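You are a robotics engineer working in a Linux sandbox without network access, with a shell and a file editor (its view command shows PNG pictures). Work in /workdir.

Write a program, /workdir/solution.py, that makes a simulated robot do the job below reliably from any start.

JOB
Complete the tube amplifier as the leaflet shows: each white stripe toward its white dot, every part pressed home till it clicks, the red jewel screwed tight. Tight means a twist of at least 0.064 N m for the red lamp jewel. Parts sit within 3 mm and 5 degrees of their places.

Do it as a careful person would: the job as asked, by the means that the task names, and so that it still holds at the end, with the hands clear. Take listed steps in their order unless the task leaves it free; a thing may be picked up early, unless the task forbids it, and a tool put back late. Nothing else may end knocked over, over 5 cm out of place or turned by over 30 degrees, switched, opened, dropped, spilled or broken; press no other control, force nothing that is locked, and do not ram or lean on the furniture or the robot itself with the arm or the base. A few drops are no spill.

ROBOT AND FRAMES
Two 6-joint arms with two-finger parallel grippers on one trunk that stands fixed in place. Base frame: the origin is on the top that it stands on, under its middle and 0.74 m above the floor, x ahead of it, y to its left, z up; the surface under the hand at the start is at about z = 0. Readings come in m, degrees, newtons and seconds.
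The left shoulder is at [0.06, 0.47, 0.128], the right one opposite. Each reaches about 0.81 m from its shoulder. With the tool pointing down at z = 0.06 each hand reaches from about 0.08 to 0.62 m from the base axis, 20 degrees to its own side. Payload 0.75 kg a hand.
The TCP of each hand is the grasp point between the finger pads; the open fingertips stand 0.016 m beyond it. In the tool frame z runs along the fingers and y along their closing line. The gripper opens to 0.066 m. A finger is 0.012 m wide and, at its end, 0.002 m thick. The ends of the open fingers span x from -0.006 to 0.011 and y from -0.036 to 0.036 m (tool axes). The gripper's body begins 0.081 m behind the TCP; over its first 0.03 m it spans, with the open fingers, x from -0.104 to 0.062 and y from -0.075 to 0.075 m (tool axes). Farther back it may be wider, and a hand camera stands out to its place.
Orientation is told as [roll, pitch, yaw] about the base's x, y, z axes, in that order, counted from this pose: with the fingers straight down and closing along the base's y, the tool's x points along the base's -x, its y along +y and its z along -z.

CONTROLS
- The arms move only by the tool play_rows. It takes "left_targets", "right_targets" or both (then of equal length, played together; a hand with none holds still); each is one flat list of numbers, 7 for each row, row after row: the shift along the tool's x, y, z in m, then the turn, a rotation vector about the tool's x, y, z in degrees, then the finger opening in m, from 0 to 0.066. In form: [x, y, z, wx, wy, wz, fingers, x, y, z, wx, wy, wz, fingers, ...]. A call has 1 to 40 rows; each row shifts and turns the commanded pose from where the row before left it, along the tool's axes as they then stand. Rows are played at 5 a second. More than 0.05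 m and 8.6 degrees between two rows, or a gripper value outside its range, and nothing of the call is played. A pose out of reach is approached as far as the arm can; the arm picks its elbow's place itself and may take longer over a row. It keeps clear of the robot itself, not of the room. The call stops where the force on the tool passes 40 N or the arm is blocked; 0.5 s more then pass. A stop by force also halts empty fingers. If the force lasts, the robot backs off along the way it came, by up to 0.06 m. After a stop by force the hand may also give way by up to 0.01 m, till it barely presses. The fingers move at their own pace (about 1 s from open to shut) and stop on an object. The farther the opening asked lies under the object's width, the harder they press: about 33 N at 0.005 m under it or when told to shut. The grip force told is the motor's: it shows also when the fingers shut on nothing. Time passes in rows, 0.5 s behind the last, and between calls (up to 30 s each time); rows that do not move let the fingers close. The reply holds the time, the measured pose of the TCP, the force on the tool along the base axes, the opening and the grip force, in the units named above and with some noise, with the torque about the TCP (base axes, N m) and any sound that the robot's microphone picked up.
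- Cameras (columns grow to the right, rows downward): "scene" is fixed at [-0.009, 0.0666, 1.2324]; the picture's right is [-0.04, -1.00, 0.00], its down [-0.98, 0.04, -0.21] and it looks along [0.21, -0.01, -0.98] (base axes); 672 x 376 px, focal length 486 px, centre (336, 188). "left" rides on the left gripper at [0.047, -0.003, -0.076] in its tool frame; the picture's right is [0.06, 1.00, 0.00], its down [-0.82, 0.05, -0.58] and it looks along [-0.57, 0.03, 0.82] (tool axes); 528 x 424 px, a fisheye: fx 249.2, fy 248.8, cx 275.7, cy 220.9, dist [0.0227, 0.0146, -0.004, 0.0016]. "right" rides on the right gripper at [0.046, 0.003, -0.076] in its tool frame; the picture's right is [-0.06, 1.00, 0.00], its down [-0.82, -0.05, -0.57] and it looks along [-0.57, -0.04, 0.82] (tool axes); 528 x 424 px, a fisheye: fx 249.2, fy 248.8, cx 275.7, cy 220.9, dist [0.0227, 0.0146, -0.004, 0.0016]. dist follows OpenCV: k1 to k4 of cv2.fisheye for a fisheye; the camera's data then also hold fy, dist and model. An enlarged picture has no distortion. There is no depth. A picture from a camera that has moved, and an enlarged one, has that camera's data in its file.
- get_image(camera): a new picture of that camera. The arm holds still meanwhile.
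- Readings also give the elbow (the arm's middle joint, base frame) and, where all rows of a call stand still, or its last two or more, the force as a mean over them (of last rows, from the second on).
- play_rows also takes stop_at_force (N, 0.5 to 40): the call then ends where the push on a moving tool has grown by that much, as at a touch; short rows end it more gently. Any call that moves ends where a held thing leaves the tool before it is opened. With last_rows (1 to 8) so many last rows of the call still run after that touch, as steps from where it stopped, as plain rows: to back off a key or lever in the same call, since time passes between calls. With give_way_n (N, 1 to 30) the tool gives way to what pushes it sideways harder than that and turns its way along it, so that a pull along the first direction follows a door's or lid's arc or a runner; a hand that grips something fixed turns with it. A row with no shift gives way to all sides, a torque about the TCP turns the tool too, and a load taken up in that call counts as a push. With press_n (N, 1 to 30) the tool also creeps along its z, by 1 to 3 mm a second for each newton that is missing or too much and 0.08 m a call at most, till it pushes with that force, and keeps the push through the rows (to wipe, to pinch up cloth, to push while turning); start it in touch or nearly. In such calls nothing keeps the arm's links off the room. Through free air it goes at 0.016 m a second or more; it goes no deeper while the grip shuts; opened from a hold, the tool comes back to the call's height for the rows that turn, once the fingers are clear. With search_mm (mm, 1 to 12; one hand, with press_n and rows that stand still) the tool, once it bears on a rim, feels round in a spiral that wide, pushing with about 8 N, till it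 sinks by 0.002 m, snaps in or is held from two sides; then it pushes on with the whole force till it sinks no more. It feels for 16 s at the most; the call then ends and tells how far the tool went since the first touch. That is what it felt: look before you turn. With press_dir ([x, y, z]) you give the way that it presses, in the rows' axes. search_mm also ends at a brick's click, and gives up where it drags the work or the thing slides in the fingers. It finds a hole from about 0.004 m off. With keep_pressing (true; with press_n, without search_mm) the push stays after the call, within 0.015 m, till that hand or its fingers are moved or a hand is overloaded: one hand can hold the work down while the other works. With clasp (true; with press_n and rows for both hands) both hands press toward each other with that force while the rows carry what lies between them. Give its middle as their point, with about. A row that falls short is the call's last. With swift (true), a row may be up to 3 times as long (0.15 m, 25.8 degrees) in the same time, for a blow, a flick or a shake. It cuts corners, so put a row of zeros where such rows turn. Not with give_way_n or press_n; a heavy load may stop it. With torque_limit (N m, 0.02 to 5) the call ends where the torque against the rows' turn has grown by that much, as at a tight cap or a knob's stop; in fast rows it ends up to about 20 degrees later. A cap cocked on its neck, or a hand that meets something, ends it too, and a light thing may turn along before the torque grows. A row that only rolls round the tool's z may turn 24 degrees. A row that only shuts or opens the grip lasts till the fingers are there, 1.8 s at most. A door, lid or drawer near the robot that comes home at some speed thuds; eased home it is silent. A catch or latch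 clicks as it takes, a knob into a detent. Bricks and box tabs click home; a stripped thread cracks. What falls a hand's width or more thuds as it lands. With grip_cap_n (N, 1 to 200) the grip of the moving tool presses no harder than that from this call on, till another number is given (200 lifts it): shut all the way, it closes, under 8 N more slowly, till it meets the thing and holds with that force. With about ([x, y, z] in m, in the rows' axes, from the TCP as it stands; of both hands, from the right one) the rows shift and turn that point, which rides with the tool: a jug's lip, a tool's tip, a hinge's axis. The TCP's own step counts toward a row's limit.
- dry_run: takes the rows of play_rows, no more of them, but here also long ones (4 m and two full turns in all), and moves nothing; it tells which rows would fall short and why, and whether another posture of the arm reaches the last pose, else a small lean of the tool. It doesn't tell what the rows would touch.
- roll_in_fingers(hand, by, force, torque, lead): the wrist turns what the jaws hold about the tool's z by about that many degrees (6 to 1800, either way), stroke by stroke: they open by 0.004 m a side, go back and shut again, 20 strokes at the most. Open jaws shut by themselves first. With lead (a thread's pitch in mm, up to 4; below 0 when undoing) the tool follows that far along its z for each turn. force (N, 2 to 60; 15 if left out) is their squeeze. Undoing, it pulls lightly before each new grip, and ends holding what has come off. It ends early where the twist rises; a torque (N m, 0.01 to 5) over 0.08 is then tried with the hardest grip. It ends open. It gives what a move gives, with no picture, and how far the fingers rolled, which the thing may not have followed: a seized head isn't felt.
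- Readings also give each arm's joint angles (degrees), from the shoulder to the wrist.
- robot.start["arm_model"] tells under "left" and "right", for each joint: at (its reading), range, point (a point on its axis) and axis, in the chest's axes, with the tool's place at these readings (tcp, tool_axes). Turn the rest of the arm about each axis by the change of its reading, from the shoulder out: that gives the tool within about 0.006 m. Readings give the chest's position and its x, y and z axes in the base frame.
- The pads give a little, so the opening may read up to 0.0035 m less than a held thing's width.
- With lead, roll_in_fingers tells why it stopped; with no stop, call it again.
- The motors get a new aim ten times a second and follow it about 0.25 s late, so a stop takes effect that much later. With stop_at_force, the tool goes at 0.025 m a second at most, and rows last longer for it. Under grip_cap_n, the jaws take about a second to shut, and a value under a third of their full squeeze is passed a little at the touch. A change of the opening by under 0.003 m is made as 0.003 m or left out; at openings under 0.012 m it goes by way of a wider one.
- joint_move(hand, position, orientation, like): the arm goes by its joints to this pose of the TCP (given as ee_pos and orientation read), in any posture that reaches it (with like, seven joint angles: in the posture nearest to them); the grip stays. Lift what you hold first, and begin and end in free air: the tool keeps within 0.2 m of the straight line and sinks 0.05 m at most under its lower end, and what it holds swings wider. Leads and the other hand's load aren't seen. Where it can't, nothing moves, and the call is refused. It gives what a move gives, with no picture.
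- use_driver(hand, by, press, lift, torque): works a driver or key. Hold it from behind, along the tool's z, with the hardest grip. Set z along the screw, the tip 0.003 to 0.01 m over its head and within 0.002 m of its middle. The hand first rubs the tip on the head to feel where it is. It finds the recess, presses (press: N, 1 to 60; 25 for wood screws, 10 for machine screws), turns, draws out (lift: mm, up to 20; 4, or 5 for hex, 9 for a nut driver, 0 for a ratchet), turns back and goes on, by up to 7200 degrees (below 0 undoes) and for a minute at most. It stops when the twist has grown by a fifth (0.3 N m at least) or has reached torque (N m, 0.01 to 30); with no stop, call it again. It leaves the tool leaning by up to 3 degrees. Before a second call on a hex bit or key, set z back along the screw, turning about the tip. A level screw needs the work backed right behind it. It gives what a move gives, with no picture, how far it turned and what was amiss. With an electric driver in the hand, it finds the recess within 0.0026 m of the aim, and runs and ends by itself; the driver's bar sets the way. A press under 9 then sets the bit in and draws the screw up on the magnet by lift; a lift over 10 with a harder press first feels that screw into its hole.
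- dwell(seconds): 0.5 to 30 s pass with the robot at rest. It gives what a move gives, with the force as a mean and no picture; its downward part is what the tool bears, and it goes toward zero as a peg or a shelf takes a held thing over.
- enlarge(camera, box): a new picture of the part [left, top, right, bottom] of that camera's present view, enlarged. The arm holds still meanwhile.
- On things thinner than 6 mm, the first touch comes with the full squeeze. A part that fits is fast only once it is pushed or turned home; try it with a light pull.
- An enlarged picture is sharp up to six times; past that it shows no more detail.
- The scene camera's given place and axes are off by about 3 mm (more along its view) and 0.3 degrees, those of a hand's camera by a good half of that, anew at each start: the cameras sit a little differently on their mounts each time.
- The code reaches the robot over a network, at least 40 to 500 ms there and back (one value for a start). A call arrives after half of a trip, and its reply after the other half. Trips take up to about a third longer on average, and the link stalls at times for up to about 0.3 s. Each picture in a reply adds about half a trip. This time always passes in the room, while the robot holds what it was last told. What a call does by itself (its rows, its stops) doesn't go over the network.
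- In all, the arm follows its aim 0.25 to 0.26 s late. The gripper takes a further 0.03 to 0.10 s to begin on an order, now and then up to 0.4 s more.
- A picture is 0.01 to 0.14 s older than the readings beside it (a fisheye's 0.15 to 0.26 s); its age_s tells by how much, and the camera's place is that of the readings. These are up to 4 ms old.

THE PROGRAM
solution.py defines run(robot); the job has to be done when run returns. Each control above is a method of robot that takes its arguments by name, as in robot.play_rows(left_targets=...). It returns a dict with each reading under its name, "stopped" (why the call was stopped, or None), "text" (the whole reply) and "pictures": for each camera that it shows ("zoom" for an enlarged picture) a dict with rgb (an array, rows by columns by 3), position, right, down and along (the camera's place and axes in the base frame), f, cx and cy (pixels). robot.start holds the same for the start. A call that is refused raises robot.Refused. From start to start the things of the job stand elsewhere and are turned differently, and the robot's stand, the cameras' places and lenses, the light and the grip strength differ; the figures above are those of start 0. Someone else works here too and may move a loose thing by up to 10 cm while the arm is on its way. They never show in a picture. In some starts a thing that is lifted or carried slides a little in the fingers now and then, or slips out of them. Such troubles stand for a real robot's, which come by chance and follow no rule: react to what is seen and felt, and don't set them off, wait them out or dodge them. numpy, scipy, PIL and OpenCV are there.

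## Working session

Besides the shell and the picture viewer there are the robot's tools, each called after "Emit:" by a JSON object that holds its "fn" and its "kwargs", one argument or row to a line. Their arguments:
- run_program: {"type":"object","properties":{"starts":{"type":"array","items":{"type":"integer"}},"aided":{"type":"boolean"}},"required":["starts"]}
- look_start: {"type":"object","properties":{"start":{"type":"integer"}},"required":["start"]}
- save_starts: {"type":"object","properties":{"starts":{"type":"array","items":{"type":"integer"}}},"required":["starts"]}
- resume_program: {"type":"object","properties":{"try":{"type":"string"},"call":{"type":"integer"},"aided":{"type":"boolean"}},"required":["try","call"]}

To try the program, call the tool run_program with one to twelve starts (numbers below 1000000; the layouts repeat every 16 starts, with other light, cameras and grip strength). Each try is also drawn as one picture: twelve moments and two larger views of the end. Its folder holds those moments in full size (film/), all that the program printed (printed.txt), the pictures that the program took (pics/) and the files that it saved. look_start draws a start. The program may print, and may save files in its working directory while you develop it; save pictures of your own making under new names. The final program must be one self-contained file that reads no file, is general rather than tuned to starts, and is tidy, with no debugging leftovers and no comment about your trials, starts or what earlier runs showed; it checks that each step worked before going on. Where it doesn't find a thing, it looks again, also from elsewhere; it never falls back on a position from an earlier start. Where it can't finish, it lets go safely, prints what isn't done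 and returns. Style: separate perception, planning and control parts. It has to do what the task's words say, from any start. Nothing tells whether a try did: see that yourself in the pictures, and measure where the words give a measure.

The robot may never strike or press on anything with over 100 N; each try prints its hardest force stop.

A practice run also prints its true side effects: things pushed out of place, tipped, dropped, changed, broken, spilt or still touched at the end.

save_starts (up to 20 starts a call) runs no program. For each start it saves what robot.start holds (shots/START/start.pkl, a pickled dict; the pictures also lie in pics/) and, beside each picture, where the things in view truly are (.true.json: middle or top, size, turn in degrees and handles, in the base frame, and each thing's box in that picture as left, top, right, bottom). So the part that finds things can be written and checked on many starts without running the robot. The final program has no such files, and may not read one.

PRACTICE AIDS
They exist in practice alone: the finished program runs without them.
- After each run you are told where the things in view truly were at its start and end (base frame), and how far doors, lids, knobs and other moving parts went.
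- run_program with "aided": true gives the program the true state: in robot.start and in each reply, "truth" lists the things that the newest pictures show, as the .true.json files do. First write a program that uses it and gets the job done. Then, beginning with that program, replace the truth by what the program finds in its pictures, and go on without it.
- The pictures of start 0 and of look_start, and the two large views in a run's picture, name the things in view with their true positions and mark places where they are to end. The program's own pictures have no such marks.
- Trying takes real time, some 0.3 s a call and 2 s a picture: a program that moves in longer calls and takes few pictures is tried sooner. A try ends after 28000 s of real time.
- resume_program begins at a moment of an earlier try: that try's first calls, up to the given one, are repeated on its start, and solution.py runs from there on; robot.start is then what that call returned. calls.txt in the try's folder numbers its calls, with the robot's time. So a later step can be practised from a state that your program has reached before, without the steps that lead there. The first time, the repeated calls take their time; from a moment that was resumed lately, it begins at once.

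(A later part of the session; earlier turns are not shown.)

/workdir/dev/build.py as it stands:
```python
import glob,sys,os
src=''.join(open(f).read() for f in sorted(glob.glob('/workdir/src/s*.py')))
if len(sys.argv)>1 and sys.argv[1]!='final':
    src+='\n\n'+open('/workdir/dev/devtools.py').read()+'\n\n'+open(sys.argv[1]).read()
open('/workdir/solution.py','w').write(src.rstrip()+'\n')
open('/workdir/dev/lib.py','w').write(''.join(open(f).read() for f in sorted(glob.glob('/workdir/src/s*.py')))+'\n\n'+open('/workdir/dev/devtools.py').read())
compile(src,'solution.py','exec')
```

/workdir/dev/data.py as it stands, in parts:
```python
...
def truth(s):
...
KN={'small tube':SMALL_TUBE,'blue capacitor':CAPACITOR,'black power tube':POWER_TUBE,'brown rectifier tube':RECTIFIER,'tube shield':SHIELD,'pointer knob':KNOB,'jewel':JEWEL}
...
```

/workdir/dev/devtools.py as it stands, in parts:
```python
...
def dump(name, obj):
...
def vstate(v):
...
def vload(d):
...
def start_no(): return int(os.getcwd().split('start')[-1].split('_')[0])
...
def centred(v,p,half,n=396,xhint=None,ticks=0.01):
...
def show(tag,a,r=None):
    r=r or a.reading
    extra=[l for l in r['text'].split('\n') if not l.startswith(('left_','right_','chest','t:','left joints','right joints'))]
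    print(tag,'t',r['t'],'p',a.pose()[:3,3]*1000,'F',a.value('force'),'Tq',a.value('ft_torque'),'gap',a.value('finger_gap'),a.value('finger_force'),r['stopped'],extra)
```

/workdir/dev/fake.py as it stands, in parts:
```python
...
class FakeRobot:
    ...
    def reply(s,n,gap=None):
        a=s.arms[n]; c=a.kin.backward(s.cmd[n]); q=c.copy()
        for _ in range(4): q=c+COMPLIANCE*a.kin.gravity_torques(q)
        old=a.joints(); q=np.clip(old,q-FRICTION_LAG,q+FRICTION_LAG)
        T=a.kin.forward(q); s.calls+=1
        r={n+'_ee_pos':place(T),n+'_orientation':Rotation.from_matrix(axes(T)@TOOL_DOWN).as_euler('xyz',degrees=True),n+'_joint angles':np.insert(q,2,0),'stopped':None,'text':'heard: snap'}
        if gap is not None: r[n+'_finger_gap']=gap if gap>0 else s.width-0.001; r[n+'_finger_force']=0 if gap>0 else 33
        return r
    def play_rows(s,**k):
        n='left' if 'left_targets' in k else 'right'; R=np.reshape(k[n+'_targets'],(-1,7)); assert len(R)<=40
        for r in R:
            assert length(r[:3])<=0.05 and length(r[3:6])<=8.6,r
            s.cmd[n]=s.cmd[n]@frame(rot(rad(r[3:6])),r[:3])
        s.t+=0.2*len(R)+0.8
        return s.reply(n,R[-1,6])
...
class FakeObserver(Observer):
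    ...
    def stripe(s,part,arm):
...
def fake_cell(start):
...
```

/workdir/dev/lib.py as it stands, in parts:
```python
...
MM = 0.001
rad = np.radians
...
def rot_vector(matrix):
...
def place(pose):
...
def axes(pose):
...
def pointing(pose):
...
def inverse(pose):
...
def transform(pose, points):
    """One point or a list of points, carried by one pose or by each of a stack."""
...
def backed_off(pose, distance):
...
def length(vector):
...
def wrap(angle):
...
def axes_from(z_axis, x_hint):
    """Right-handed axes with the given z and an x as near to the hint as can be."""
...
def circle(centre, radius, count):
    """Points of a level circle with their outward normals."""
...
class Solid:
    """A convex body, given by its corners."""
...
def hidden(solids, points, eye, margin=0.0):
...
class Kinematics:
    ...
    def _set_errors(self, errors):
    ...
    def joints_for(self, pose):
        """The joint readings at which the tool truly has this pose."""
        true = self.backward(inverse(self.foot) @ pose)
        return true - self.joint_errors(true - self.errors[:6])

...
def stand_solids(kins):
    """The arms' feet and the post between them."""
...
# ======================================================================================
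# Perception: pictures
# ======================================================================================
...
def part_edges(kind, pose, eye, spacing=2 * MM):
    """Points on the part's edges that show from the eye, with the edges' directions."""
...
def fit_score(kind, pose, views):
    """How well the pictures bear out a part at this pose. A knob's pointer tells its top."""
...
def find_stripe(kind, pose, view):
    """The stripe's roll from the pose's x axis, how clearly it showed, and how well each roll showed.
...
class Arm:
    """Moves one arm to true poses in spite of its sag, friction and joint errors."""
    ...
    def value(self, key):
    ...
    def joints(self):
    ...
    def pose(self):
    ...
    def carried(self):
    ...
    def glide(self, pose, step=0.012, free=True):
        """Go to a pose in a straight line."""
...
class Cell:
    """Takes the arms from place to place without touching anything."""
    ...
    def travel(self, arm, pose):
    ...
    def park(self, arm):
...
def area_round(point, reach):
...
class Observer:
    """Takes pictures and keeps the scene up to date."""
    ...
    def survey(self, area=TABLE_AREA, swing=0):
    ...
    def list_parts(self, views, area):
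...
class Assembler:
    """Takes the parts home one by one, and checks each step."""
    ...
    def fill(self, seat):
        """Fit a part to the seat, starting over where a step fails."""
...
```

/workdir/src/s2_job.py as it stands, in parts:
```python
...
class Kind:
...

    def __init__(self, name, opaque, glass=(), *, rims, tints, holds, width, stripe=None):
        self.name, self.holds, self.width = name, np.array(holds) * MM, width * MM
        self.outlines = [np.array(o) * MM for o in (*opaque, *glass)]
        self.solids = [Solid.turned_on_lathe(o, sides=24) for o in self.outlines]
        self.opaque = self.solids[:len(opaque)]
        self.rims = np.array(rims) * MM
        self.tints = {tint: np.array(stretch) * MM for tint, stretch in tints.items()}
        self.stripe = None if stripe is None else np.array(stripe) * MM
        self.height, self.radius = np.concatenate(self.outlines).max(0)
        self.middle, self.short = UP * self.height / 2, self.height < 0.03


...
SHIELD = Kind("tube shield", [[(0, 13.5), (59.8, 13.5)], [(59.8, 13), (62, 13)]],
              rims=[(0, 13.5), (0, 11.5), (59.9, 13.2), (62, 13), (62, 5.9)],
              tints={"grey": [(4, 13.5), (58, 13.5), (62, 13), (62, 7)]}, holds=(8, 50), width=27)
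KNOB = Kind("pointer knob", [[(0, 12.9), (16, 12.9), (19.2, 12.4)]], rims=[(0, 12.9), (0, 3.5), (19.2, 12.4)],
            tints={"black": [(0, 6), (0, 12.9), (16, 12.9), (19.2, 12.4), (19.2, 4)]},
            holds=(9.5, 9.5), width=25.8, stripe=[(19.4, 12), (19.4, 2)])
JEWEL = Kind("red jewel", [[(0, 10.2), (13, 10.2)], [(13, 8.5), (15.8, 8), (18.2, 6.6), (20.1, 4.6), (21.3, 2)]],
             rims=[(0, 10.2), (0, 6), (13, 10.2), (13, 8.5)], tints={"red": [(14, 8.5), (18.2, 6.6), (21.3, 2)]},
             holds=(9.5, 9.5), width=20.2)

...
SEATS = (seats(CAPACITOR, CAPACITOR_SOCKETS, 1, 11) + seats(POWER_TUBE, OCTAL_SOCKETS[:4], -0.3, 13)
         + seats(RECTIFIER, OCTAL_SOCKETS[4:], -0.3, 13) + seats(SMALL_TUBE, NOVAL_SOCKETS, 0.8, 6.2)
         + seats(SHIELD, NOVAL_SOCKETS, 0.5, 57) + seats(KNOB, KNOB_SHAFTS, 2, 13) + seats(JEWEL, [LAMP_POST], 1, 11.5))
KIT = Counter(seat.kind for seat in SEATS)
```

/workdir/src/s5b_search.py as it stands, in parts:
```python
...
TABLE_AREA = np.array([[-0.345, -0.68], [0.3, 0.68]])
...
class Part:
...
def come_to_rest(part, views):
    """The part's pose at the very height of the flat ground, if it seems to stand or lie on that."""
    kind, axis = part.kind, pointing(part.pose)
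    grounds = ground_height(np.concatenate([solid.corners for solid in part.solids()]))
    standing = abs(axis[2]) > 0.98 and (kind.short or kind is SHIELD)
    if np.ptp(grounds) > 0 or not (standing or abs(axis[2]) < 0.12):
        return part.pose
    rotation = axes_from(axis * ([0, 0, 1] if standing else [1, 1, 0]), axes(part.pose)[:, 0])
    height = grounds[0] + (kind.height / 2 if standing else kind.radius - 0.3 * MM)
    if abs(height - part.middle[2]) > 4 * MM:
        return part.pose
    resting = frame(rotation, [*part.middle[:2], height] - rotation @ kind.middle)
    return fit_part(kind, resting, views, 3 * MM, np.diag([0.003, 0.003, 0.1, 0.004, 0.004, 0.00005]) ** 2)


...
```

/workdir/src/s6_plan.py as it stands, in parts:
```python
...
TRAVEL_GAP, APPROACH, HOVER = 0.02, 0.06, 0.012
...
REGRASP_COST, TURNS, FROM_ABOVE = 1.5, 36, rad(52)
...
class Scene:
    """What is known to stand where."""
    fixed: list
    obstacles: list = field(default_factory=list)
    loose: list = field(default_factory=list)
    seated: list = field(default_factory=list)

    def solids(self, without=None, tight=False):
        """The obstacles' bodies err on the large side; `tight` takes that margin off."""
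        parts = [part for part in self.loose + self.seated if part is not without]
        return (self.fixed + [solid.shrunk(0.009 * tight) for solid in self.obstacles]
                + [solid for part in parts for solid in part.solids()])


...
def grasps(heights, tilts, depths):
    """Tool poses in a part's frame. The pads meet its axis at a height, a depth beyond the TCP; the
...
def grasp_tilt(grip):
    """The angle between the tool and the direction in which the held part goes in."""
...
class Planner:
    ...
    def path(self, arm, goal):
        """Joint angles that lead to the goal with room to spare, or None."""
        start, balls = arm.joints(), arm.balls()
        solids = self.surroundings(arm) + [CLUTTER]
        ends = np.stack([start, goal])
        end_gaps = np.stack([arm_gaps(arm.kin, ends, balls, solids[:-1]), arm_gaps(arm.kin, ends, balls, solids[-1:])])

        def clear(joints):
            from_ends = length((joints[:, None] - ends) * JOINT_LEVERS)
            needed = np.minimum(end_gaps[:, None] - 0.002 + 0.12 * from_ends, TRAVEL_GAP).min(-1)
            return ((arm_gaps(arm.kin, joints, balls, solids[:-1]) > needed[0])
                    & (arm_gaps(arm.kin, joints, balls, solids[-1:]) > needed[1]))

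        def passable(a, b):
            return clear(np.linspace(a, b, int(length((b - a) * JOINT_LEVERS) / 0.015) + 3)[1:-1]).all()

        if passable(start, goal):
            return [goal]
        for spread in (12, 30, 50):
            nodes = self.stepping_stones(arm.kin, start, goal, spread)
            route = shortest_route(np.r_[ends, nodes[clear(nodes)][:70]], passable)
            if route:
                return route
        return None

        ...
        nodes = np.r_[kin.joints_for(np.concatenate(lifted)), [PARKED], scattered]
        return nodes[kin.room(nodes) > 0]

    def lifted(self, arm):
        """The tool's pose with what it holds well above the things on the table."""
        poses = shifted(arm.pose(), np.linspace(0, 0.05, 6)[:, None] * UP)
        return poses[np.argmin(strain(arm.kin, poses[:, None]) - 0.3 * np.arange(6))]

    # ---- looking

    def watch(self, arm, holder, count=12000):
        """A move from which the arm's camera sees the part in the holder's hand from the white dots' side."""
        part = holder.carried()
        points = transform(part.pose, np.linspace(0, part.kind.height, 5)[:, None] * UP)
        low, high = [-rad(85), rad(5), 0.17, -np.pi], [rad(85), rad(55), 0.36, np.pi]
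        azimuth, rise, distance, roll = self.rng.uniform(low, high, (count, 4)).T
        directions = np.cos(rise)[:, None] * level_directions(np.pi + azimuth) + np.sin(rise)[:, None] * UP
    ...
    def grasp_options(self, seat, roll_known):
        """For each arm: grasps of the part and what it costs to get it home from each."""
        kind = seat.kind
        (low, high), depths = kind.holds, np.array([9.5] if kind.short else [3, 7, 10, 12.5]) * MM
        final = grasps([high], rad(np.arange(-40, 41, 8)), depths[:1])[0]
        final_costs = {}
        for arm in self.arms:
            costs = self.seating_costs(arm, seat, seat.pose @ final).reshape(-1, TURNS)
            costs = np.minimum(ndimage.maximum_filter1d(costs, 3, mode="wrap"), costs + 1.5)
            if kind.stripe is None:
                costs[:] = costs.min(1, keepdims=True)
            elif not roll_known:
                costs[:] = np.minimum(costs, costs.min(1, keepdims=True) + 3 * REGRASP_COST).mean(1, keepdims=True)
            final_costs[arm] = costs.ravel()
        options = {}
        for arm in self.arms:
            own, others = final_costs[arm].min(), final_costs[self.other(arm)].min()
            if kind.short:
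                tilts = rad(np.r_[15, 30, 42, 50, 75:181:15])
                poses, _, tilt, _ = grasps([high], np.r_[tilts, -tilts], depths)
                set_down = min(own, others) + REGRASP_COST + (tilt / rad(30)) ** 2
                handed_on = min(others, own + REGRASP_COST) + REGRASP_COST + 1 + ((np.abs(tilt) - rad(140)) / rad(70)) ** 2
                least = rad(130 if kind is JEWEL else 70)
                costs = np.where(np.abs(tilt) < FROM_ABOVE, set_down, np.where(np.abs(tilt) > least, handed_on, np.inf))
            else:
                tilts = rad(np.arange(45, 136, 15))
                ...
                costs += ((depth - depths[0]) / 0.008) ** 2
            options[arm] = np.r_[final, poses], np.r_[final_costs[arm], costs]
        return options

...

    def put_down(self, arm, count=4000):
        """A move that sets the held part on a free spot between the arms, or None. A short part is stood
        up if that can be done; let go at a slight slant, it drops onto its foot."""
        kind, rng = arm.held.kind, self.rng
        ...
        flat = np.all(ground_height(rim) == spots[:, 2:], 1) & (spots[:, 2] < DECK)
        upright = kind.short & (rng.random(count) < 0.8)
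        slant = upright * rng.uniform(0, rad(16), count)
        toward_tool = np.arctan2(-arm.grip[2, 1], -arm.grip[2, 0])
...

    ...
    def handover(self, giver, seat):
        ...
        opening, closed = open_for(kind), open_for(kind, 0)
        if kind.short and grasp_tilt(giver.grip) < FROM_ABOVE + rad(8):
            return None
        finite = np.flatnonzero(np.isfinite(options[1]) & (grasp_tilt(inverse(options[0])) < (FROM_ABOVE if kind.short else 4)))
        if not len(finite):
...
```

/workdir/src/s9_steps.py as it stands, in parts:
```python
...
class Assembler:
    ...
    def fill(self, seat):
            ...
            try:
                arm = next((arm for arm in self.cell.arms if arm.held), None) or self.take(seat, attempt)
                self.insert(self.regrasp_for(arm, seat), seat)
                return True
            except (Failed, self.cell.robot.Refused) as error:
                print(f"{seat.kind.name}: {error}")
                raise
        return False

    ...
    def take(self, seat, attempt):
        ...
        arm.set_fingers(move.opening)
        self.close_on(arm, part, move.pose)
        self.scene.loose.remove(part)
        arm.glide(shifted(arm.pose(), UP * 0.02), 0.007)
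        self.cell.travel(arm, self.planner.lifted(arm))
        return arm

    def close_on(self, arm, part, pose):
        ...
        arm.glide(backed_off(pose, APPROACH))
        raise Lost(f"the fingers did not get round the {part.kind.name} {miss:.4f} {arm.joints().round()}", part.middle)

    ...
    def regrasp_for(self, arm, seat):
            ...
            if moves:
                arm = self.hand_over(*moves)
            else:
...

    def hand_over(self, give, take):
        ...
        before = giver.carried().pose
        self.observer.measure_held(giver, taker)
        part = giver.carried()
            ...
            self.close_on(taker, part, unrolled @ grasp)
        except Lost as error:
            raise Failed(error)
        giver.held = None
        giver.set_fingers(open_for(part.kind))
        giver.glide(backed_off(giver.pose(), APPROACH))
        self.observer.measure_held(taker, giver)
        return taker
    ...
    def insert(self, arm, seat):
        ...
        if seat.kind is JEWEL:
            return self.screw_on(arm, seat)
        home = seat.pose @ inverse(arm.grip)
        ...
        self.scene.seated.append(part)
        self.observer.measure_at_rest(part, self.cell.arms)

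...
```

```bash
cd /workdir; python3 - <<'E'
def sub(f,a,b,n=1):
    s=open(f).read(); assert a in s,(f,a); open(f,'w').write(s.replace(a,b,n))
f='/workdir/src/s6_plan.py'
s=open(f).read()
a=s.index('    def lifted(self'); b=s.index('    # ---- looking')
s=s[:a]+s[b:]
s=s.replace('for spread in (12, 30, 50):','for spread in (12, 30, 6, 50, 20):')
s=s.replace('''        upright = kind.short & (rng.random(count) < 0.8)
        slant = upright * rng.uniform(0, rad(16), count)''','''        upright = kind.stands & (rng.random(count) < 0.8)
        slant = upright * kind.short * rng.uniform(0, rad(16), count)''')
s=s.replace('''A short part is stood
        up if that can be done; let go at a slight slant, it drops onto its foot.''','''It is stood up if it
        can stand; a short one that is let go at a slight slant drops onto its foot.''')
s=s.replace('''        if kind.short and grasp_tilt(giver.grip) < FROM_ABOVE + rad(8):
            return None''','''        if kind.stands and grasp_tilt(giver.grip) < (FROM_ABOVE + rad(8) if kind.short else rad(30)):
            return None''')
s=s.replace('''            options[arm] = np.r_[final, poses], np.r_[final_costs[arm], costs]''','''            stood_up = min(own, others) + REGRASP_COST + (final_tilt / rad(30)) ** 2 if kind.stands else np.inf
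            options[arm] = np.r_[final, poses], np.r_[np.minimum(final_costs[arm], stood_up), costs]''')
s=s.replace('''        final = grasps([high], rad(np.arange(-40, 41, 8)), depths[:1])[0]''','''        final, _, final_tilt, _ = grasps([high], rad(np.arange(-40, 41, 8)), depths[:1])''')
s=s.replace('np.r_[15, 30, 42, 50, 75:181:15]','np.r_[45, 50, 75:181:15]')
s=s.replace('''grasp_tilt(inverse(options[0]))''','''grasp_tilt(options[0])''')
open(f,'w').write(s)
sub('/workdir/src/s2_job.py','holds, width, stripe=None):','holds, width, stripe=None, stands=False):')
sub('/workdir/src/s2_job.py','''self.name, self.holds, self.width = name, np.array(holds) * MM, width * MM''','''self.name, self.holds, self.width, self.stands = name, np.array(holds) * MM, width * MM, stands''')
sub('/workdir/src/s2_job.py','holds=(8, 50), width=27)','holds=(8, 50), width=27, stands=True)')
sub('/workdir/src/s2_job.py','(19.4, 2)])','(19.4, 2)], stands=True)')
sub('/workdir/src/s2_job.py','width=20.2)','width=20.2, stands=True)')
sub('/workdir/src/s5b_search.py','(kind.short or kind is SHIELD)','kind.stands')
f='/workdir/src/s9_steps.py'
sub(f,'''        self.cell.travel(arm, self.planner.lifted(arm))
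''','''        arm.glide(backed_off(move.pose, APPROACH))
''')
sub(f,''' {miss:.4f} {arm.joints().round()}''','')
sub(f,'''            except (Failed, self.cell.robot.Refused) as error:
                print(f"{seat.kind.name}: {error}")
                raise
''','''            except Lost as error:
                print(f"{seat.kind.name}: {error}")
                self.observer.survey(area_round(error.place, 0.14))
            except (Failed, self.cell.robot.Refused) as error:
                print(f"{seat.kind.name}: {error}")
''')
E
cat >> dev/devtools.py <<'E'
KK={k.name:k for k in KIT}
LOG=None; SHOTS=[]; NCALL=[0]; CELL_=[None]
def log(*a):
    global LOG
    if LOG is None: LOG=open('log.txt','a')
    print(*a,file=LOG,flush=True)
def now(): return CELL_[0].arms[0].readings['t'] if CELL_[0] else 0
def mm(x): return '['+' '.join('%.1f'%(v*1e3) for v in x)+']'
def deg(x): return '['+' '.join('%.1f'%v for v in np.degrees(x))+']'
def doverlay(v,k,pose,n=300,text=''):
    c=transform(pose,k.middle); half=max(k.height*0.62,2*k.radius*0.9)
    A=axes_from(c-v.eye,v.pose[:3,0]); im=centred(v,c,half,n)
    P=part_edges(k,pose,v.eye,3*MM)[0]; P=P[~hidden(v.blinds,P,v.eye,.0005)]
    for Q,col in ((P,(0,255,0)),)+(((transform(pose,k.stripe[:,::-1]@np.array([[1,0,0],[0,0,1.]])),(255,0,255)),) if k.stripe is not None else ()):
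        l=(Q-v.eye)@A; uv=(l[:,:2]/l[:,2:]*length(c-v.eye)+half)/2/half*n-.5
        for u in uv: cv2.circle(im,(int(u[0]*16),int(u[1]*16)),9 if col[0]==0 else 28,col,-1,cv2.LINE_AA,4)
    cv2.putText(im,text,(8,n-6),0,0.42,(255,255,0),1,cv2.LINE_AA)
    return im
def instrument(robot):
    """Wrap the classes with logging."""
    class Counted:
        Refused=robot.Refused; start=robot.start
        def __getattr__(s,name):
            def f(**k):
                NCALL[0]+=1
                return getattr(robot,name)(**k)
            return f
    call=Arm.call
    def logged_call(self,control,**k):
        try: return call(self,control,**k)
        finally:
            r=self.readings; extra=[l for l in r['text'].split('\n') if not l.startswith(('left_','right_','chest','t:','left joints','right joints','truth'))]
            n=len(k.get(self.name+'_targets',[]))//7
            log('    #%d t%.1f %s %s%s p%s F%s T%s gap %.1f/%.0f %s'%(NCALL[0],r['t'],self.name[0],control[:4],n or '',mm(place(self.pose())),self.value('force'),self.value('ft_torque'),self.value('finger_gap')*1e3,self.value('finger_force'),' | '.join(extra)[:420]))
    Arm.call=logged_call
    views=[]
    cu=Observer.close_up
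    def close_up(self,arm,part):
        v=cu(self,arm,part); views.append(v); return v
    Observer.close_up=close_up
    def watch(name,get):
        o=getattr(Observer,name)
        def g(self,*a,**k):
            views.clear(); part=get(*a); before=(a[0].carried() if name=='measure_held' else part).pose.copy(); r='EXC'; c=time.process_time()
            try:
                r=o(self,*a,**k); return r
            finally:
                sc=[fit_score(part.kind,part.pose,[v]) for v in views]
                st=[find_stripe(part.kind,part.pose,v) for v in views] if part.kind.stripe is not None else []
                t=' grip %s axis %s'%(mm(transform(a[0].grip,part.kind.middle)),deg(pointing(a[0].grip)[:2])) if name=='measure_held' else ' at %s axis %s roll %.1f'%(mm(place(part.pose)),deg(pointing(part.pose)[:2]),np.degrees(wrap(np.arctan2(part.pose[1,0],part.pose[0,0])-np.pi)))
                log('  %s@%d %s r=%s score %s moved %s turn %s%s known %d stripes %s cpu %.1f'%(name,NCALL[0],part.kind.name,r,np.round(sc,2),mm(part.middle-transform(before,part.kind.middle)),deg(rot_vector(axes(part.pose)@axes(before).T)),t,part.roll_known,['%.0f:%.2f'%(np.degrees(wrap(s[0])),s[1]) for s in st],time.process_time()-c))
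                os.makedirs('ov',exist_ok=True)
                if views:
                    cv2.imwrite('ov/%04d.jpg'%NCALL[0],np.hstack([doverlay(v,part.kind,part.pose,text='%d %s %.2f'%(NCALL[0],name[-4:],s)) for v,s in zip(views,sc)])[...,::-1])
                    dump('ov/%04d'%NCALL[0],dict(kind=part.kind.name,before=before,after=part.pose,name=name,tool=a[0].pose() if name!='measure_at_rest' else None,views=[(dict(vstate(v),rgb=cv2.imencode('.png',v.rgb)[1]),[(s.corners,s.planes) for s in v.blinds]) for v in views]))
        setattr(Observer,name,g)
    watch('confirm',lambda arm,part:part); watch('measure_held',lambda arm,*a:arm.held); watch('measure_at_rest',lambda part,arms:part)
    def trace(cls,name,fmt=lambda *a:''):
        o=getattr(cls,name); static=isinstance(cls.__dict__[name],staticmethod)
        def g(*a,**k):
            log('%s@%d t%.0f %s'%(name.upper(),NCALL[0],now(),fmt(*(a if static else a[1:]))))
            try: return o(*a,**k)
            except Exception as e:
                if not getattr(e,'logged',0): log('!! %s@%d %s: %s'%(name,NCALL[0],type(e).__name__,e)); e.logged=1
                raise
        setattr(cls,name,staticmethod(g) if static else g)
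    trace(Assembler,'fill',lambda s:'%d %s'%(SEATS.index(s),s.kind.name))
    trace(Assembler,'close_on',lambda arm,part,pose:'%s tilt %.0f at %s q%s'%(arm.name,np.degrees(grasp_tilt(inverse(part.pose)@pose)),mm(place(pose)),arm.kin.joints_for(pose).round()))
    trace(Assembler,'hand_over',lambda g,t:'cost %.1f'%g.cost)
    for n in ('take','put_down','line_up','press','screw_on','regrasp_for'): trace(Assembler,n)
    trace(Assembler,'lower',lambda arm,seat,home:'home %s tilt %.1f q%s'%(mm(place(home)),np.degrees(grasp_tilt(arm.grip)),arm.joints().round()))
    trace(Observer,'survey',lambda *a:str(a))
    return Counted()
def save_state(cell,name):
    P=lambda p:None if p is None else dict(p.__dict__,kind=p.kind.name)
    dump(name,dict(arms={a.name:dict(kin=(a.kin.errors,a.kin.mount,a.kin.shoulder),held=P(a.held),lens=vstate(a.lens),**{k:getattr(a,k) for k in ('trim','opening','grip','command','adrift')}) for a in cell.arms},
        readings={k:v for k,v in cell.arms[0].readings.items() if k not in ('pictures','truth')},
        obstacles=[(s.corners,s.planes) for s in cell.scene.obstacles],loose=[P(p) for p in cell.scene.loose],seated=[P(p) for p in cell.scene.seated],ncall=NCALL[0]))
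def load_state(robot,name):
    D=pickle.load(open(name,'rb')); P=lambda d:None if d is None else Part(**dict(d,kind=KK[d['kind']]))
    first=pickle.load(open('/workdir/shots/0/start.pkl','rb'))
    robot.start=dict(D['readings'],pictures=first['pictures']); cell=Cell(robot); NCALL[0]=D['ncall']
    for a in cell.arms:
        d=dict(D['arms'][a.name]); e,a.kin.mount,a.kin.shoulder=d.pop('kin'); a.kin._set_errors(e); a.held=P(d.pop('held')); a.lens=vload(d.pop('lens')); a.__dict__.update(d)
    cell.scene.fixed+=stand_solids([a.kin for a in cell.arms]); cell.scene.obstacles=[Solid(*s) for s in D['obstacles']]
    cell.scene.loose=[P(p) for p in D['loose']]; cell.scene.seated=[P(p) for p in D['seated']]
    CELL_[0]=cell
    return cell
def cached_cell(robot):
    s=start_no(); cell=CELL_[0]=Cell(robot)
    cal=pickle.load(open(f'/workdir/dev/kin/{s}.pkl','rb'))
    for a in cell.arms:
        e,a.kin.sightings,a.kin.mount=cal[a.name]; a.kin._set_errors(e)
    cell.scene.fixed+=stand_solids([a.kin for a in cell.arms])
    O,L=pickle.load(open(f'/workdir/data/scene{s}.pkl','rb'))
    cell.scene.obstacles=[Solid(*o) for o in O]; cell.scene.loose=[Part(**dict(d,kind=KK[d['kind']])) for d in L]
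    for a in cell.arms: cell.park(a)
    return cell
E
cat > dev/t23.py <<'E'
from fake import *
for s in map(int,sys.argv[1:]):
    robot,cell=fake_cell(s); Z,_=survey(s); cell.scene.loose=[]; Observer(cell).list_parts(Z,TABLE_AREA); T,C=truth(s)
    pickle.dump(([(o.corners,o.planes) for o in cell.scene.obstacles],[dict(p.__dict__,kind=p.kind.name) for p in cell.scene.loose]),open(f'/workdir/data/scene{s}.pkl','wb'))
    line=''
    for k in KIT:
        line+=' | '+k.name.split()[-1][:3]
        for p in [p for p in cell.scene.loose if p.kind is k]:
            d=min([length(p.middle-c) for n,c,_,_ in T if KN[n] is k] or [9])
            line+=' '+('%.1f'%(d*1e3) if d<.03 else '?')+'s'*p.roll_known+('^' if pointing(p.pose)[2]>.8 else 'v' if pointing(p.pose)[2]<-.8 else '')
        for n,c,_,_ in T:
            if KN[n] is k and min([length(p.middle-c) for p in cell.scene.loose if p.kind is k] or [9])>0.01: line+=' MISS'
    print(s,len(cell.scene.loose),line,flush=True)
E
python3 dev/build.py final; cd dev; (python3 t23.py 0 1 2 3 4 5 6 7 > /tmp/a.txt 2>&1 &  python3 t23.py 8 9 10 11 12 13 14 15 > /tmp/b.txt 2>&1; wait); cat /tmp/a.txt /tmp/b.txt
```

```text
Traceback (most recent call last):
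  File "/workdir/dev/t23.py", line 10, in <module>
    line+=' '+('%.1f'%(d*1e3) if d<.03 else '?')+'s'*p.roll_known+('^' if pointing(p.pose)[2]>.8 else 'v' if pointing(p.pose)[2]<-.8 else '')
                                                 ~~~^~~~~~~~~~~~~
TypeError: can't multiply sequence by non-int of type 'numpy.bool'
Traceback (most recent call last):
  File "/workdir/dev/t23.py", line 10, in <module>
    line+=' '+('%.1f'%(d*1e3) if d<.03 else '?')+'s'*p.roll_known+('^' if pointing(p.pose)[2]>.8 else 'v' if pointing(p.pose)[2]<-.8 else '')
                                                 ~~~^~~~~~~~~~~~~
TypeError: can't multiply sequence by non-int of type 'numpy.bool'
```

```bash
cd /workdir/dev; sed -i "s/'s'\*p.roll_known/'s'*bool(p.roll_known)/" t23.py; (python3 t23.py 0 1 2 3 4 5 6 7 > /tmp/a.txt 2>&1 &  python3 t23.py 8 9 10 11 12 13 14 15 > /tmp/b.txt 2>&1; wait); cat /tmp/a.txt /tmp/b.txt
cat > h1.py <<'E'
PLAN={4:[0,2],11:[7,10],12:[13,14],2:[3,6],6:[1,8]}
def run(robot):
    robot=instrument(robot); cell=cached_cell(robot); A=Assembler(cell,Observer(cell))
    globals()['ATTEMPTS']=2
    for i in PLAN[start_no()]:
        save_state(cell,'state%d'%NCALL[0])
        print(i,A.fill(SEATS[i]),now())
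        if any(a.held for a in cell.arms): break
    for a in cell.arms: cell.park(a)
E
cd ..; python3 dev/build.py dev/h1.py
```

```text
0 17  | cap 1.8 0.8 | tub 1.1 1.4 0.6s 2.6^ | rec 1.2 | tub 1.8s 1.0s 1.2 | shi 0.6^ 0.4 0.9 | kno 1.3s^ 1.0s^ ?s^ | jew ?
1 17  | cap 2.1 0.7 | tub 1.8s 0.6^ 1.6 1.1s | rec 2.1 | tub 0.5s 1.6s 1.3s | shi 0.8 1.6 0.6^ | kno 0.9s^ 0.6s^ ?s^ | jew ?^
2 17  | cap 0.6 1.1 | tub 0.8 1.1 1.1^ 0.8 | rec 1.3 | tub 0.7 0.3 0.7s | shi 0.7^ 1.8 0.6 | kno 0.6s^ 1.0s^ ?s^ | jew ?^
3 17  | cap 1.7 1.4^ | tub 2.8 1.7s 3.1s^ 1.2s | rec 1.0 | tub 1.3 1.1s 1.5 | shi 1.2^ 1.4 2.3 | kno 0.9s^ 1.5s^ ?s^ | jew ?^
4 17  | cap 1.3 1.3 | tub 1.8 0.7 3.0^ 1.5 | rec 0.9s | tub 0.9s 2.0s 0.7s | shi 0.6 1.3 0.8^ | kno ?s^ 1.0s^ 1.3s^ | jew ?^
5 17  | cap 0.7 0.8 | tub 1.2s 1.3s 1.2^ 1.2s | rec 1.5 | tub 1.1s 1.1 ?^ MISS | shi 1.1 0.9^ 1.6 | kno 1.2s^ 1.1s^ ?s^ | jew ?^
6 17  | cap 1.8 1.8 | tub 1.0s 2.4^ 1.8 1.9 | rec 1.7s | tub 3.3s 0.4s 2.6 | shi 1.3 1.6 1.8^ | kno 0.7s^ ?s^ 0.3s^ | jew ?^
7 17  | cap 0.9 1.8 | tub 2.2^ 0.8 1.3 1.2 | rec 2.0 | tub 1.0s ? 1.1s | shi 0.4^ 1.2 1.2 | kno 1.1s^ 1.0s^ 0.7s^ | jew ?^
8 17  | cap 0.8 0.8 | tub 0.8 ?^ 1.3s^ 1.1s^ MISS | rec 1.2^ | tub 1.5 1.1s 0.8s | shi 1.1^ 1.2 1.4 | kno 1.3s^ 1.0s^ ?s^ | jew ?^
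9 17  | cap 1.4 0.8 | tub 0.8 1.6s 1.4^ 1.1s | rec 1.2 | tub 1.0s 0.6 0.8s | shi 1.2 1.1 0.5^ | kno 0.4s^ 1.4s^ ?s^ | jew ?^
10 17  | cap 1.9 1.3 | tub 0.9 1.8s^ 1.5s 1.8s | rec 0.6 | tub 1.0s 1.8s 0.3s | shi 0.9 2.1 1.2^ | kno ?s^ 1.1s^ 1.2s^ | jew ?^
11 17  | cap 0.8 0.8 | tub 1.1^ 1.3s 1.2 1.0 | rec 0.2 | tub 3.1 2.5s 1.4 | shi 0.6 1.0 0.4^ | kno 0.7s^ ?s^ 1.6s^ | jew ?^
12 17  | cap 1.3 1.2 | tub 1.0 1.0s 1.2^ 1.2s | rec 1.5s | tub 0.4 1.0s 3.6 | shi 1.8 0.8 1.1^ | kno ?s^ 1.3s^ 1.0s^ | jew ?^
13 17  | cap 1.2 0.8 | tub 1.3 1.4s 1.3s 1.1^ | rec 1.2s | tub 1.3s 1.1 0.6 | shi 1.1^ 1.2 1.3 | kno ?s^ 1.6s^ 1.0s^ | jew ?^
14 17  | cap 0.7 1.4 | tub 1.2 1.5^ 1.2 1.2 | rec 0.8 | tub 0.8s 1.4s ?^ MISS | shi 1.2 0.7 0.9^ | kno ?s^ 1.4s^ 1.2s^ | jew ?^
15 17  | cap 1.7 1.4 | tub 1.6 1.2s 2.9^ 0.9 | rec 1.8 | tub 0.6s 1.3s 0.8 | shi 1.1 0.9 0.8^ | kno 0.9s^ ?s^ 1.9s^ | jew ?^
```

Emit:
{"fn": "run_program", "kwargs": {
  "starts": [4,11,12,2,6]
}}

```text
start 4: the program ran to its end; ended at 111 s after 80 calls; force stops 0; side effects: amp can2 is still touched; picture: runs/016_start4/film.png
truly, at the start (base frame, m): amplifier chassis middle [0.347, 0.13, 0.069], turned -90.0 degrees; small tube middle [0.197, 0.127, 0.019], turned 25.0 degrees; small tube middle [0.208, -0.343, 0.01], turned 7.0 degrees; small tube middle [0.466, -0.254, 0.019], turned 142.0 degrees; blue capacitor middle [0.231, 0.346, 0.025], turned 73.0 degrees; blue capacitor middle [0.459, 0.453, 0.025], turned 100.0 degrees; brown rectifier tube middle [0.517, 0.292, 0.017], turned -137.0 degrees; black power tube middle [0.335, 0.375, 0.058], turned -113.0 degrees; black power tube middle [0.527, 0.37, 0.015], turned -31.0 degrees; black power tube middle [0.409, 0.444, 0.024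], turned 18.0 degrees; black power tube middle [0.56, 0.193, 0.015], turned -84.0 degrees; tube shield middle [0.155, -0.131, 0.013], turned 76.0 degrees; tube shield middle [0.3, -0.185, 0.04], turned -78.0 degrees; tube shield middle [0.319, -0.244, 0.022], turned -87.0 degrees; pointer knob middle [0.384, -0.135, 0.019], turned -61.0 degrees; pointer knob middle [0.152, -0.291, 0.01], turned 70.0 degrees
truly, at the end (base frame, m): amplifier chassis middle [0.347, 0.13, 0.069], turned -90.0 degrees; small tube middle [0.197, 0.127, 0.019], turned 25.0 degrees; small tube middle [0.208, -0.343, 0.01], turned 7.0 degrees; small tube middle [0.466, -0.254, 0.019], turned 142.0 degrees; blue capacitor middle [0.231, 0.346, 0.025], turned 73.0 degrees; blue capacitor middle [0.293, 0.472, 0.301], turned -116.0 degrees; brown rectifier tube middle [0.517, 0.292, 0.017], turned -137.0 degrees; black power tube middle [0.335, 0.375, 0.058], turned -113.0 degrees; black power tube middle [0.527, 0.37, 0.015], turned -31.0 degrees; black power tube middle [0.409, 0.444, 0.024], turned 18.0 degrees; black power tube middle [0.56, 0.193, 0.015], turned -84.0 degrees; tube shield middle [0.155, -0.131, 0.013], turned 76.0 degrees; tube shield middle [0.3, -0.185, 0.04], turned -78.0 degrees; tube shield middle [0.319, -0.244, 0.022], turned -87.0 degrees; pointer knob middle [0.384, -0.135, 0.019], turned -61.0 degrees; pointer knob middle [0.152, -0.291, 0.01], turned 70.0 degrees
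blue capacitor: the blue capacitor did not go into its seat
blue capacitor: the blue capacitor did not go into its seat
0 False 101.2

start 11: the program ran to its end; ended at 185 s after 124 calls; force stops 0; side effects: amp shield2 is still touched; picture: runs/016_start11/film.png
truly, at the start (base frame, m): amplifier chassis middle [0.347, 0.03, 0.069], turned -90.0 degrees; small tube middle [0.176, -0.278, 0.015], turned -130.0 degrees; small tube middle [0.228, -0.415, 0.01], turned -116.0 degrees; small tube middle [0.437, -0.191, 0.019], turned -12.0 degrees; blue capacitor middle [0.083, 0.244, 0.016], turned -151.0 degrees; blue capacitor middle [0.159, 0.368, 0.016], turned -90.0 degrees; brown rectifier tube middle [0.214, 0.486, 0.021], turned 173.0 degrees; black power tube middle [0.335, 0.275, 0.058], turned -113.0 degrees; black power tube middle [0.304, 0.437, 0.024], turned 164.0 degrees; black power tube middle [0.523, 0.285, 0.015], turned 9.0 degrees; black power tube middle [0.507, 0.154, 0.015], turned 168.0 degrees; tube shield middle [0.143, -0.202, 0.013], turned -166.0 degrees; tube shield middle [0.3, -0.285, 0.04], turned -78.0 degrees; tube shield middle [0.271, -0.333, 0.022], turned -178.0 degrees; pointer knob middle [0.322, -0.232, 0.019], turned -151.0 degrees; pointer knob middle [0.047, -0.293, 0.01], turned 139.0 degrees
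truly, at the end (base frame, m): amplifier chassis middle [0.347, 0.03, 0.069], turned -90.0 degrees; small tube middle [0.277, 0.178, 0.087], turned -89.0 degrees; small tube middle [0.228, -0.415, 0.01], turned -116.0 degrees; small tube middle [0.437, -0.191, 0.019], turned -12.0 degrees; blue capacitor middle [0.083, 0.244, 0.016], turned -151.0 degrees; blue capacitor middle [0.159, 0.368, 0.016], turned -90.0 degrees; brown rectifier tube middle [0.214, 0.485, 0.021], turned 174.0 degrees; black power tube middle [0.335, 0.275, 0.058], turned -113.0 degrees; black power tube middle [0.305, 0.437, 0.024], turned 163.0 degrees; black power tube middle [0.523, 0.285, 0.015], turned 9.0 degrees; black power tube middle [0.507, 0.154, 0.015], turned 168.0 degrees; tube shield middle [0.143, -0.202, 0.013], turned -166.0 degrees; tube shield middle [0.298, 0.469, 0.301], turned -71.0 degrees; tube shield middle [0.271, -0.333, 0.022], turned -178.0 degrees; pointer knob middle [0.322, -0.232, 0.019], turned -151.0 degrees; pointer knob middle [0.047, -0.293, 0.01], turned 139.0 degrees
7 True 76.9
tube shield: the tube shield did not go into its seat
tube shield: the tube shield did not go into its seat
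10 False 174.6

start 12: the program ran to its end; ended at 96 s after 57 calls; force stops 0; side effects: amp knob1 is still touched; picture: runs/016_start12/film.png
truly, at the start (base frame, m): amplifier chassis middle [0.347, 0.03, 0.069], turned -90.0 degrees; small tube middle [0.14, -0.14, 0.01], turned -110.0 degrees; small tube middle [0.239, -0.422, 0.01], turned -90.0 degrees; small tube middle [0.399, -0.286, 0.019], turned -141.0 degrees; blue capacitor middle [0.178, 0.186, 0.022], turned -175.0 degrees; blue capacitor middle [0.498, 0.237, 0.02], turned -49.0 degrees; brown rectifier tube middle [0.392, 0.31, 0.034], turned -85.0 degrees; black power tube middle [0.335, 0.275, 0.058], turned -113.0 degrees; black power tube middle [0.145, 0.342, 0.015], turned -98.0 degrees; black power tube middle [0.371, 0.403, 0.024], turned -33.0 degrees; black power tube middle [0.524, 0.119, 0.015], turned 105.0 degrees; tube shield middle [0.147, -0.063, 0.013], turned 7.0 degrees; tube shield middle [0.3, -0.285, 0.04], turned -78.0 degrees; tube shield middle [0.437, -0.207, 0.022], turned 153.0 degrees; pointer knob middle [0.261, -0.229, 0.019], turned -90.0 degrees; pointer knob middle [0.369, -0.381, 0.019], turned -83.0 degrees
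truly, at the end (base frame, m): amplifier chassis middle [0.347, 0.03, 0.069], turned -90.0 degrees; small tube middle [0.14, -0.14, 0.01], turned -110.0 degrees; small tube middle [0.239, -0.422, 0.01], turned -90.0 degrees; small tube middle [0.399, -0.286, 0.019], turned -141.0 degrees; blue capacitor middle [0.178, 0.183, 0.022], turned -132.0 degrees; blue capacitor middle [0.498, 0.237, 0.02], turned -49.0 degrees; brown rectifier tube middle [0.392, 0.31, 0.034], turned -85.0 degrees; black power tube middle [0.335, 0.275, 0.058], turned -113.0 degrees; black power tube middle [0.145, 0.342, 0.015], turned -98.0 degrees; black power tube middle [0.371, 0.403, 0.024], turned -33.0 degrees; black power tube middle [0.524, 0.119, 0.015], turned 105.0 degrees; tube shield middle [0.147, -0.063, 0.013], turned 7.0 degrees; tube shield middle [0.3, -0.285, 0.04], turned -78.0 degrees; tube shield middle [0.437, -0.207, 0.022], turned 154.0 degrees; pointer knob middle [0.299, -0.464, 0.319], turned -51.0 degrees; pointer knob middle [0.369, -0.381, 0.019], turned -83.0 degrees
pointer knob: the fingers did not get round the pointer knob
pointer knob: the pointer knob does not show clearly in the fingers
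13 False 82.4

start 2: the program ran to its end; ended at 131 s after 76 calls; force stops 0; side effects: amp power1 is still touched; picture: runs/016_start2/film.png
truly, at the start (base frame, m): amplifier chassis middle [0.347, 0.03, 0.069], turned -90.0 degrees; small tube middle [0.139, -0.239, 0.01], turned 180.0 degrees; small tube middle [0.264, -0.382, 0.019], turned -93.0 degrees; small tube middle [0.189, -0.422, 0.01], turned -85.0 degrees; blue capacitor middle [0.174, 0.138, 0.02], turned 127.0 degrees; blue capacitor middle [0.41, 0.42, 0.025], turned -3.0 degrees; brown rectifier tube middle [0.293, 0.396, 0.026], turned -178.0 degrees; black power tube middle [0.335, 0.275, 0.058], turned -113.0 degrees; black power tube middle [0.384, 0.348, 0.024], turned 7.0 degrees; black power tube middle [0.52, 0.216, 0.015], turned -46.0 degrees; black power tube middle [0.146, 0.326, 0.015], turned 108.0 degrees; tube shield middle [0.18, 0.037, 0.018], turned -30.0 degrees; tube shield middle [0.3, -0.285, 0.04], turned -78.0 degrees; tube shield middle [0.467, -0.358, 0.022], turned 133.0 degrees; pointer knob middle [0.146, -0.141, 0.01], turned 123.0 degrees; pointer knob middle [0.4, -0.279, 0.019], turned -78.0 degrees
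truly, at the end (base frame, m): amplifier chassis middle [0.347, 0.03, 0.069], turned -90.0 degrees; small tube middle [0.139, -0.239, 0.01], turned 180.0 degrees; small tube middle [0.264, -0.382, 0.019], turned -93.0 degrees; small tube middle [0.189, -0.422, 0.01], turned -85.0 degrees; blue capacitor middle [0.174, 0.138, 0.02], turned 127.0 degrees; blue capacitor middle [0.41, 0.42, 0.025], turned -3.0 degrees; brown rectifier tube middle [0.293, 0.396, 0.026], turned -178.0 degrees; black power tube middle [0.293, 0.467, 0.282], turned -121.0 degrees; black power tube middle [0.384, 0.348, 0.024], turned 7.0 degrees; black power tube middle [0.52, 0.216, 0.015], turned -46.0 degrees; black power tube middle [0.146, 0.326, 0.015], turned 108.0 degrees; tube shield middle [0.18, 0.037, 0.018], turned -30.0 degrees; tube shield middle [0.3, -0.285, 0.04], turned -78.0 degrees; tube shield middle [0.467, -0.358, 0.022], turned 133.0 degrees; pointer knob middle [0.146, -0.141, 0.01], turned 123.0 degrees; pointer knob middle [0.4, -0.279, 0.019], turned -78.0 degrees
black power tube: the stripe of the black power tube was not found
black power tube: the black power tube does not show clearly in the fingers
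3 False 116.3

start 6: the program ran to its end; ended at 96 s after 68 calls; force stops 0; side effects: amp can1 is still touched; picture: runs/016_start6/film.png
truly, at the start (base frame, m): amplifier chassis middle [0.344, 0.031, 0.069], turned -90.0 degrees; small tube middle [0.211, -0.187, 0.019], turned -46.0 degrees; small tube middle [0.139, -0.346, 0.01], turned -147.0 degrees; small tube middle [0.416, -0.382, 0.019], turned 53.0 degrees; blue capacitor middle [0.165, 0.246, 0.016], turned 41.0 degrees; blue capacitor middle [0.388, 0.36, 0.025], turned 118.0 degrees; brown rectifier tube middle [0.173, 0.342, 0.023], turned -131.0 degrees; black power tube middle [0.332, 0.276, 0.058], turned -113.0 degrees; black power tube middle [0.289, 0.389, 0.024], turned -179.0 degrees; black power tube middle [0.446, 0.325, 0.024], turned -103.0 degrees; black power tube middle [0.535, 0.023, 0.015], turned -164.0 degrees; tube shield middle [0.19, -0.005, 0.022], turned -101.0 degrees; tube shield middle [0.298, -0.284, 0.04], turned -78.0 degrees; tube shield middle [0.417, -0.243, 0.022], turned -10.0 degrees; pointer knob middle [0.219, -0.256, 0.019], turned -50.0 degrees; pointer knob middle [0.184, -0.348, 0.015], turned 130.0 degrees
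truly, at the end (base frame, m): amplifier chassis middle [0.344, 0.031, 0.069], turned -90.0 degrees; small tube middle [0.211, -0.187, 0.019], turned -46.0 degrees; small tube middle [0.139, -0.346, 0.01], turned -147.0 degrees; small tube middle [0.416, -0.382, 0.019], turned 53.0 degrees; blue capacitor middle [0.291, -0.477, 0.303], turned -96.0 degrees; blue capacitor middle [0.388, 0.36, 0.025], turned 118.0 degrees; brown rectifier tube middle [0.173, 0.342, 0.023], turned -131.0 degrees; black power tube middle [0.332, 0.276, 0.058], turned -113.0 degrees; black power tube middle [0.289, 0.389, 0.024], turned -179.0 degrees; black power tube middle [0.446, 0.325, 0.024], turned -103.0 degrees; black power tube middle [0.535, 0.023, 0.015], turned -164.0 degrees; tube shield middle [0.19, -0.005, 0.022], turned -101.0 degrees; tube shield middle [0.298, -0.284, 0.04], turned -78.0 degrees; tube shield middle [0.417, -0.243, 0.022], turned -10.0 degrees; pointer knob middle [0.219, -0.256, 0.019], turned -50.0 degrees; pointer knob middle [0.184, -0.348, 0.015], turned 130.0 degrees
blue capacitor: the blue capacitor did not go into its seat
blue capacitor: the blue capacitor did not go into its seat
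1 False 83.5
```

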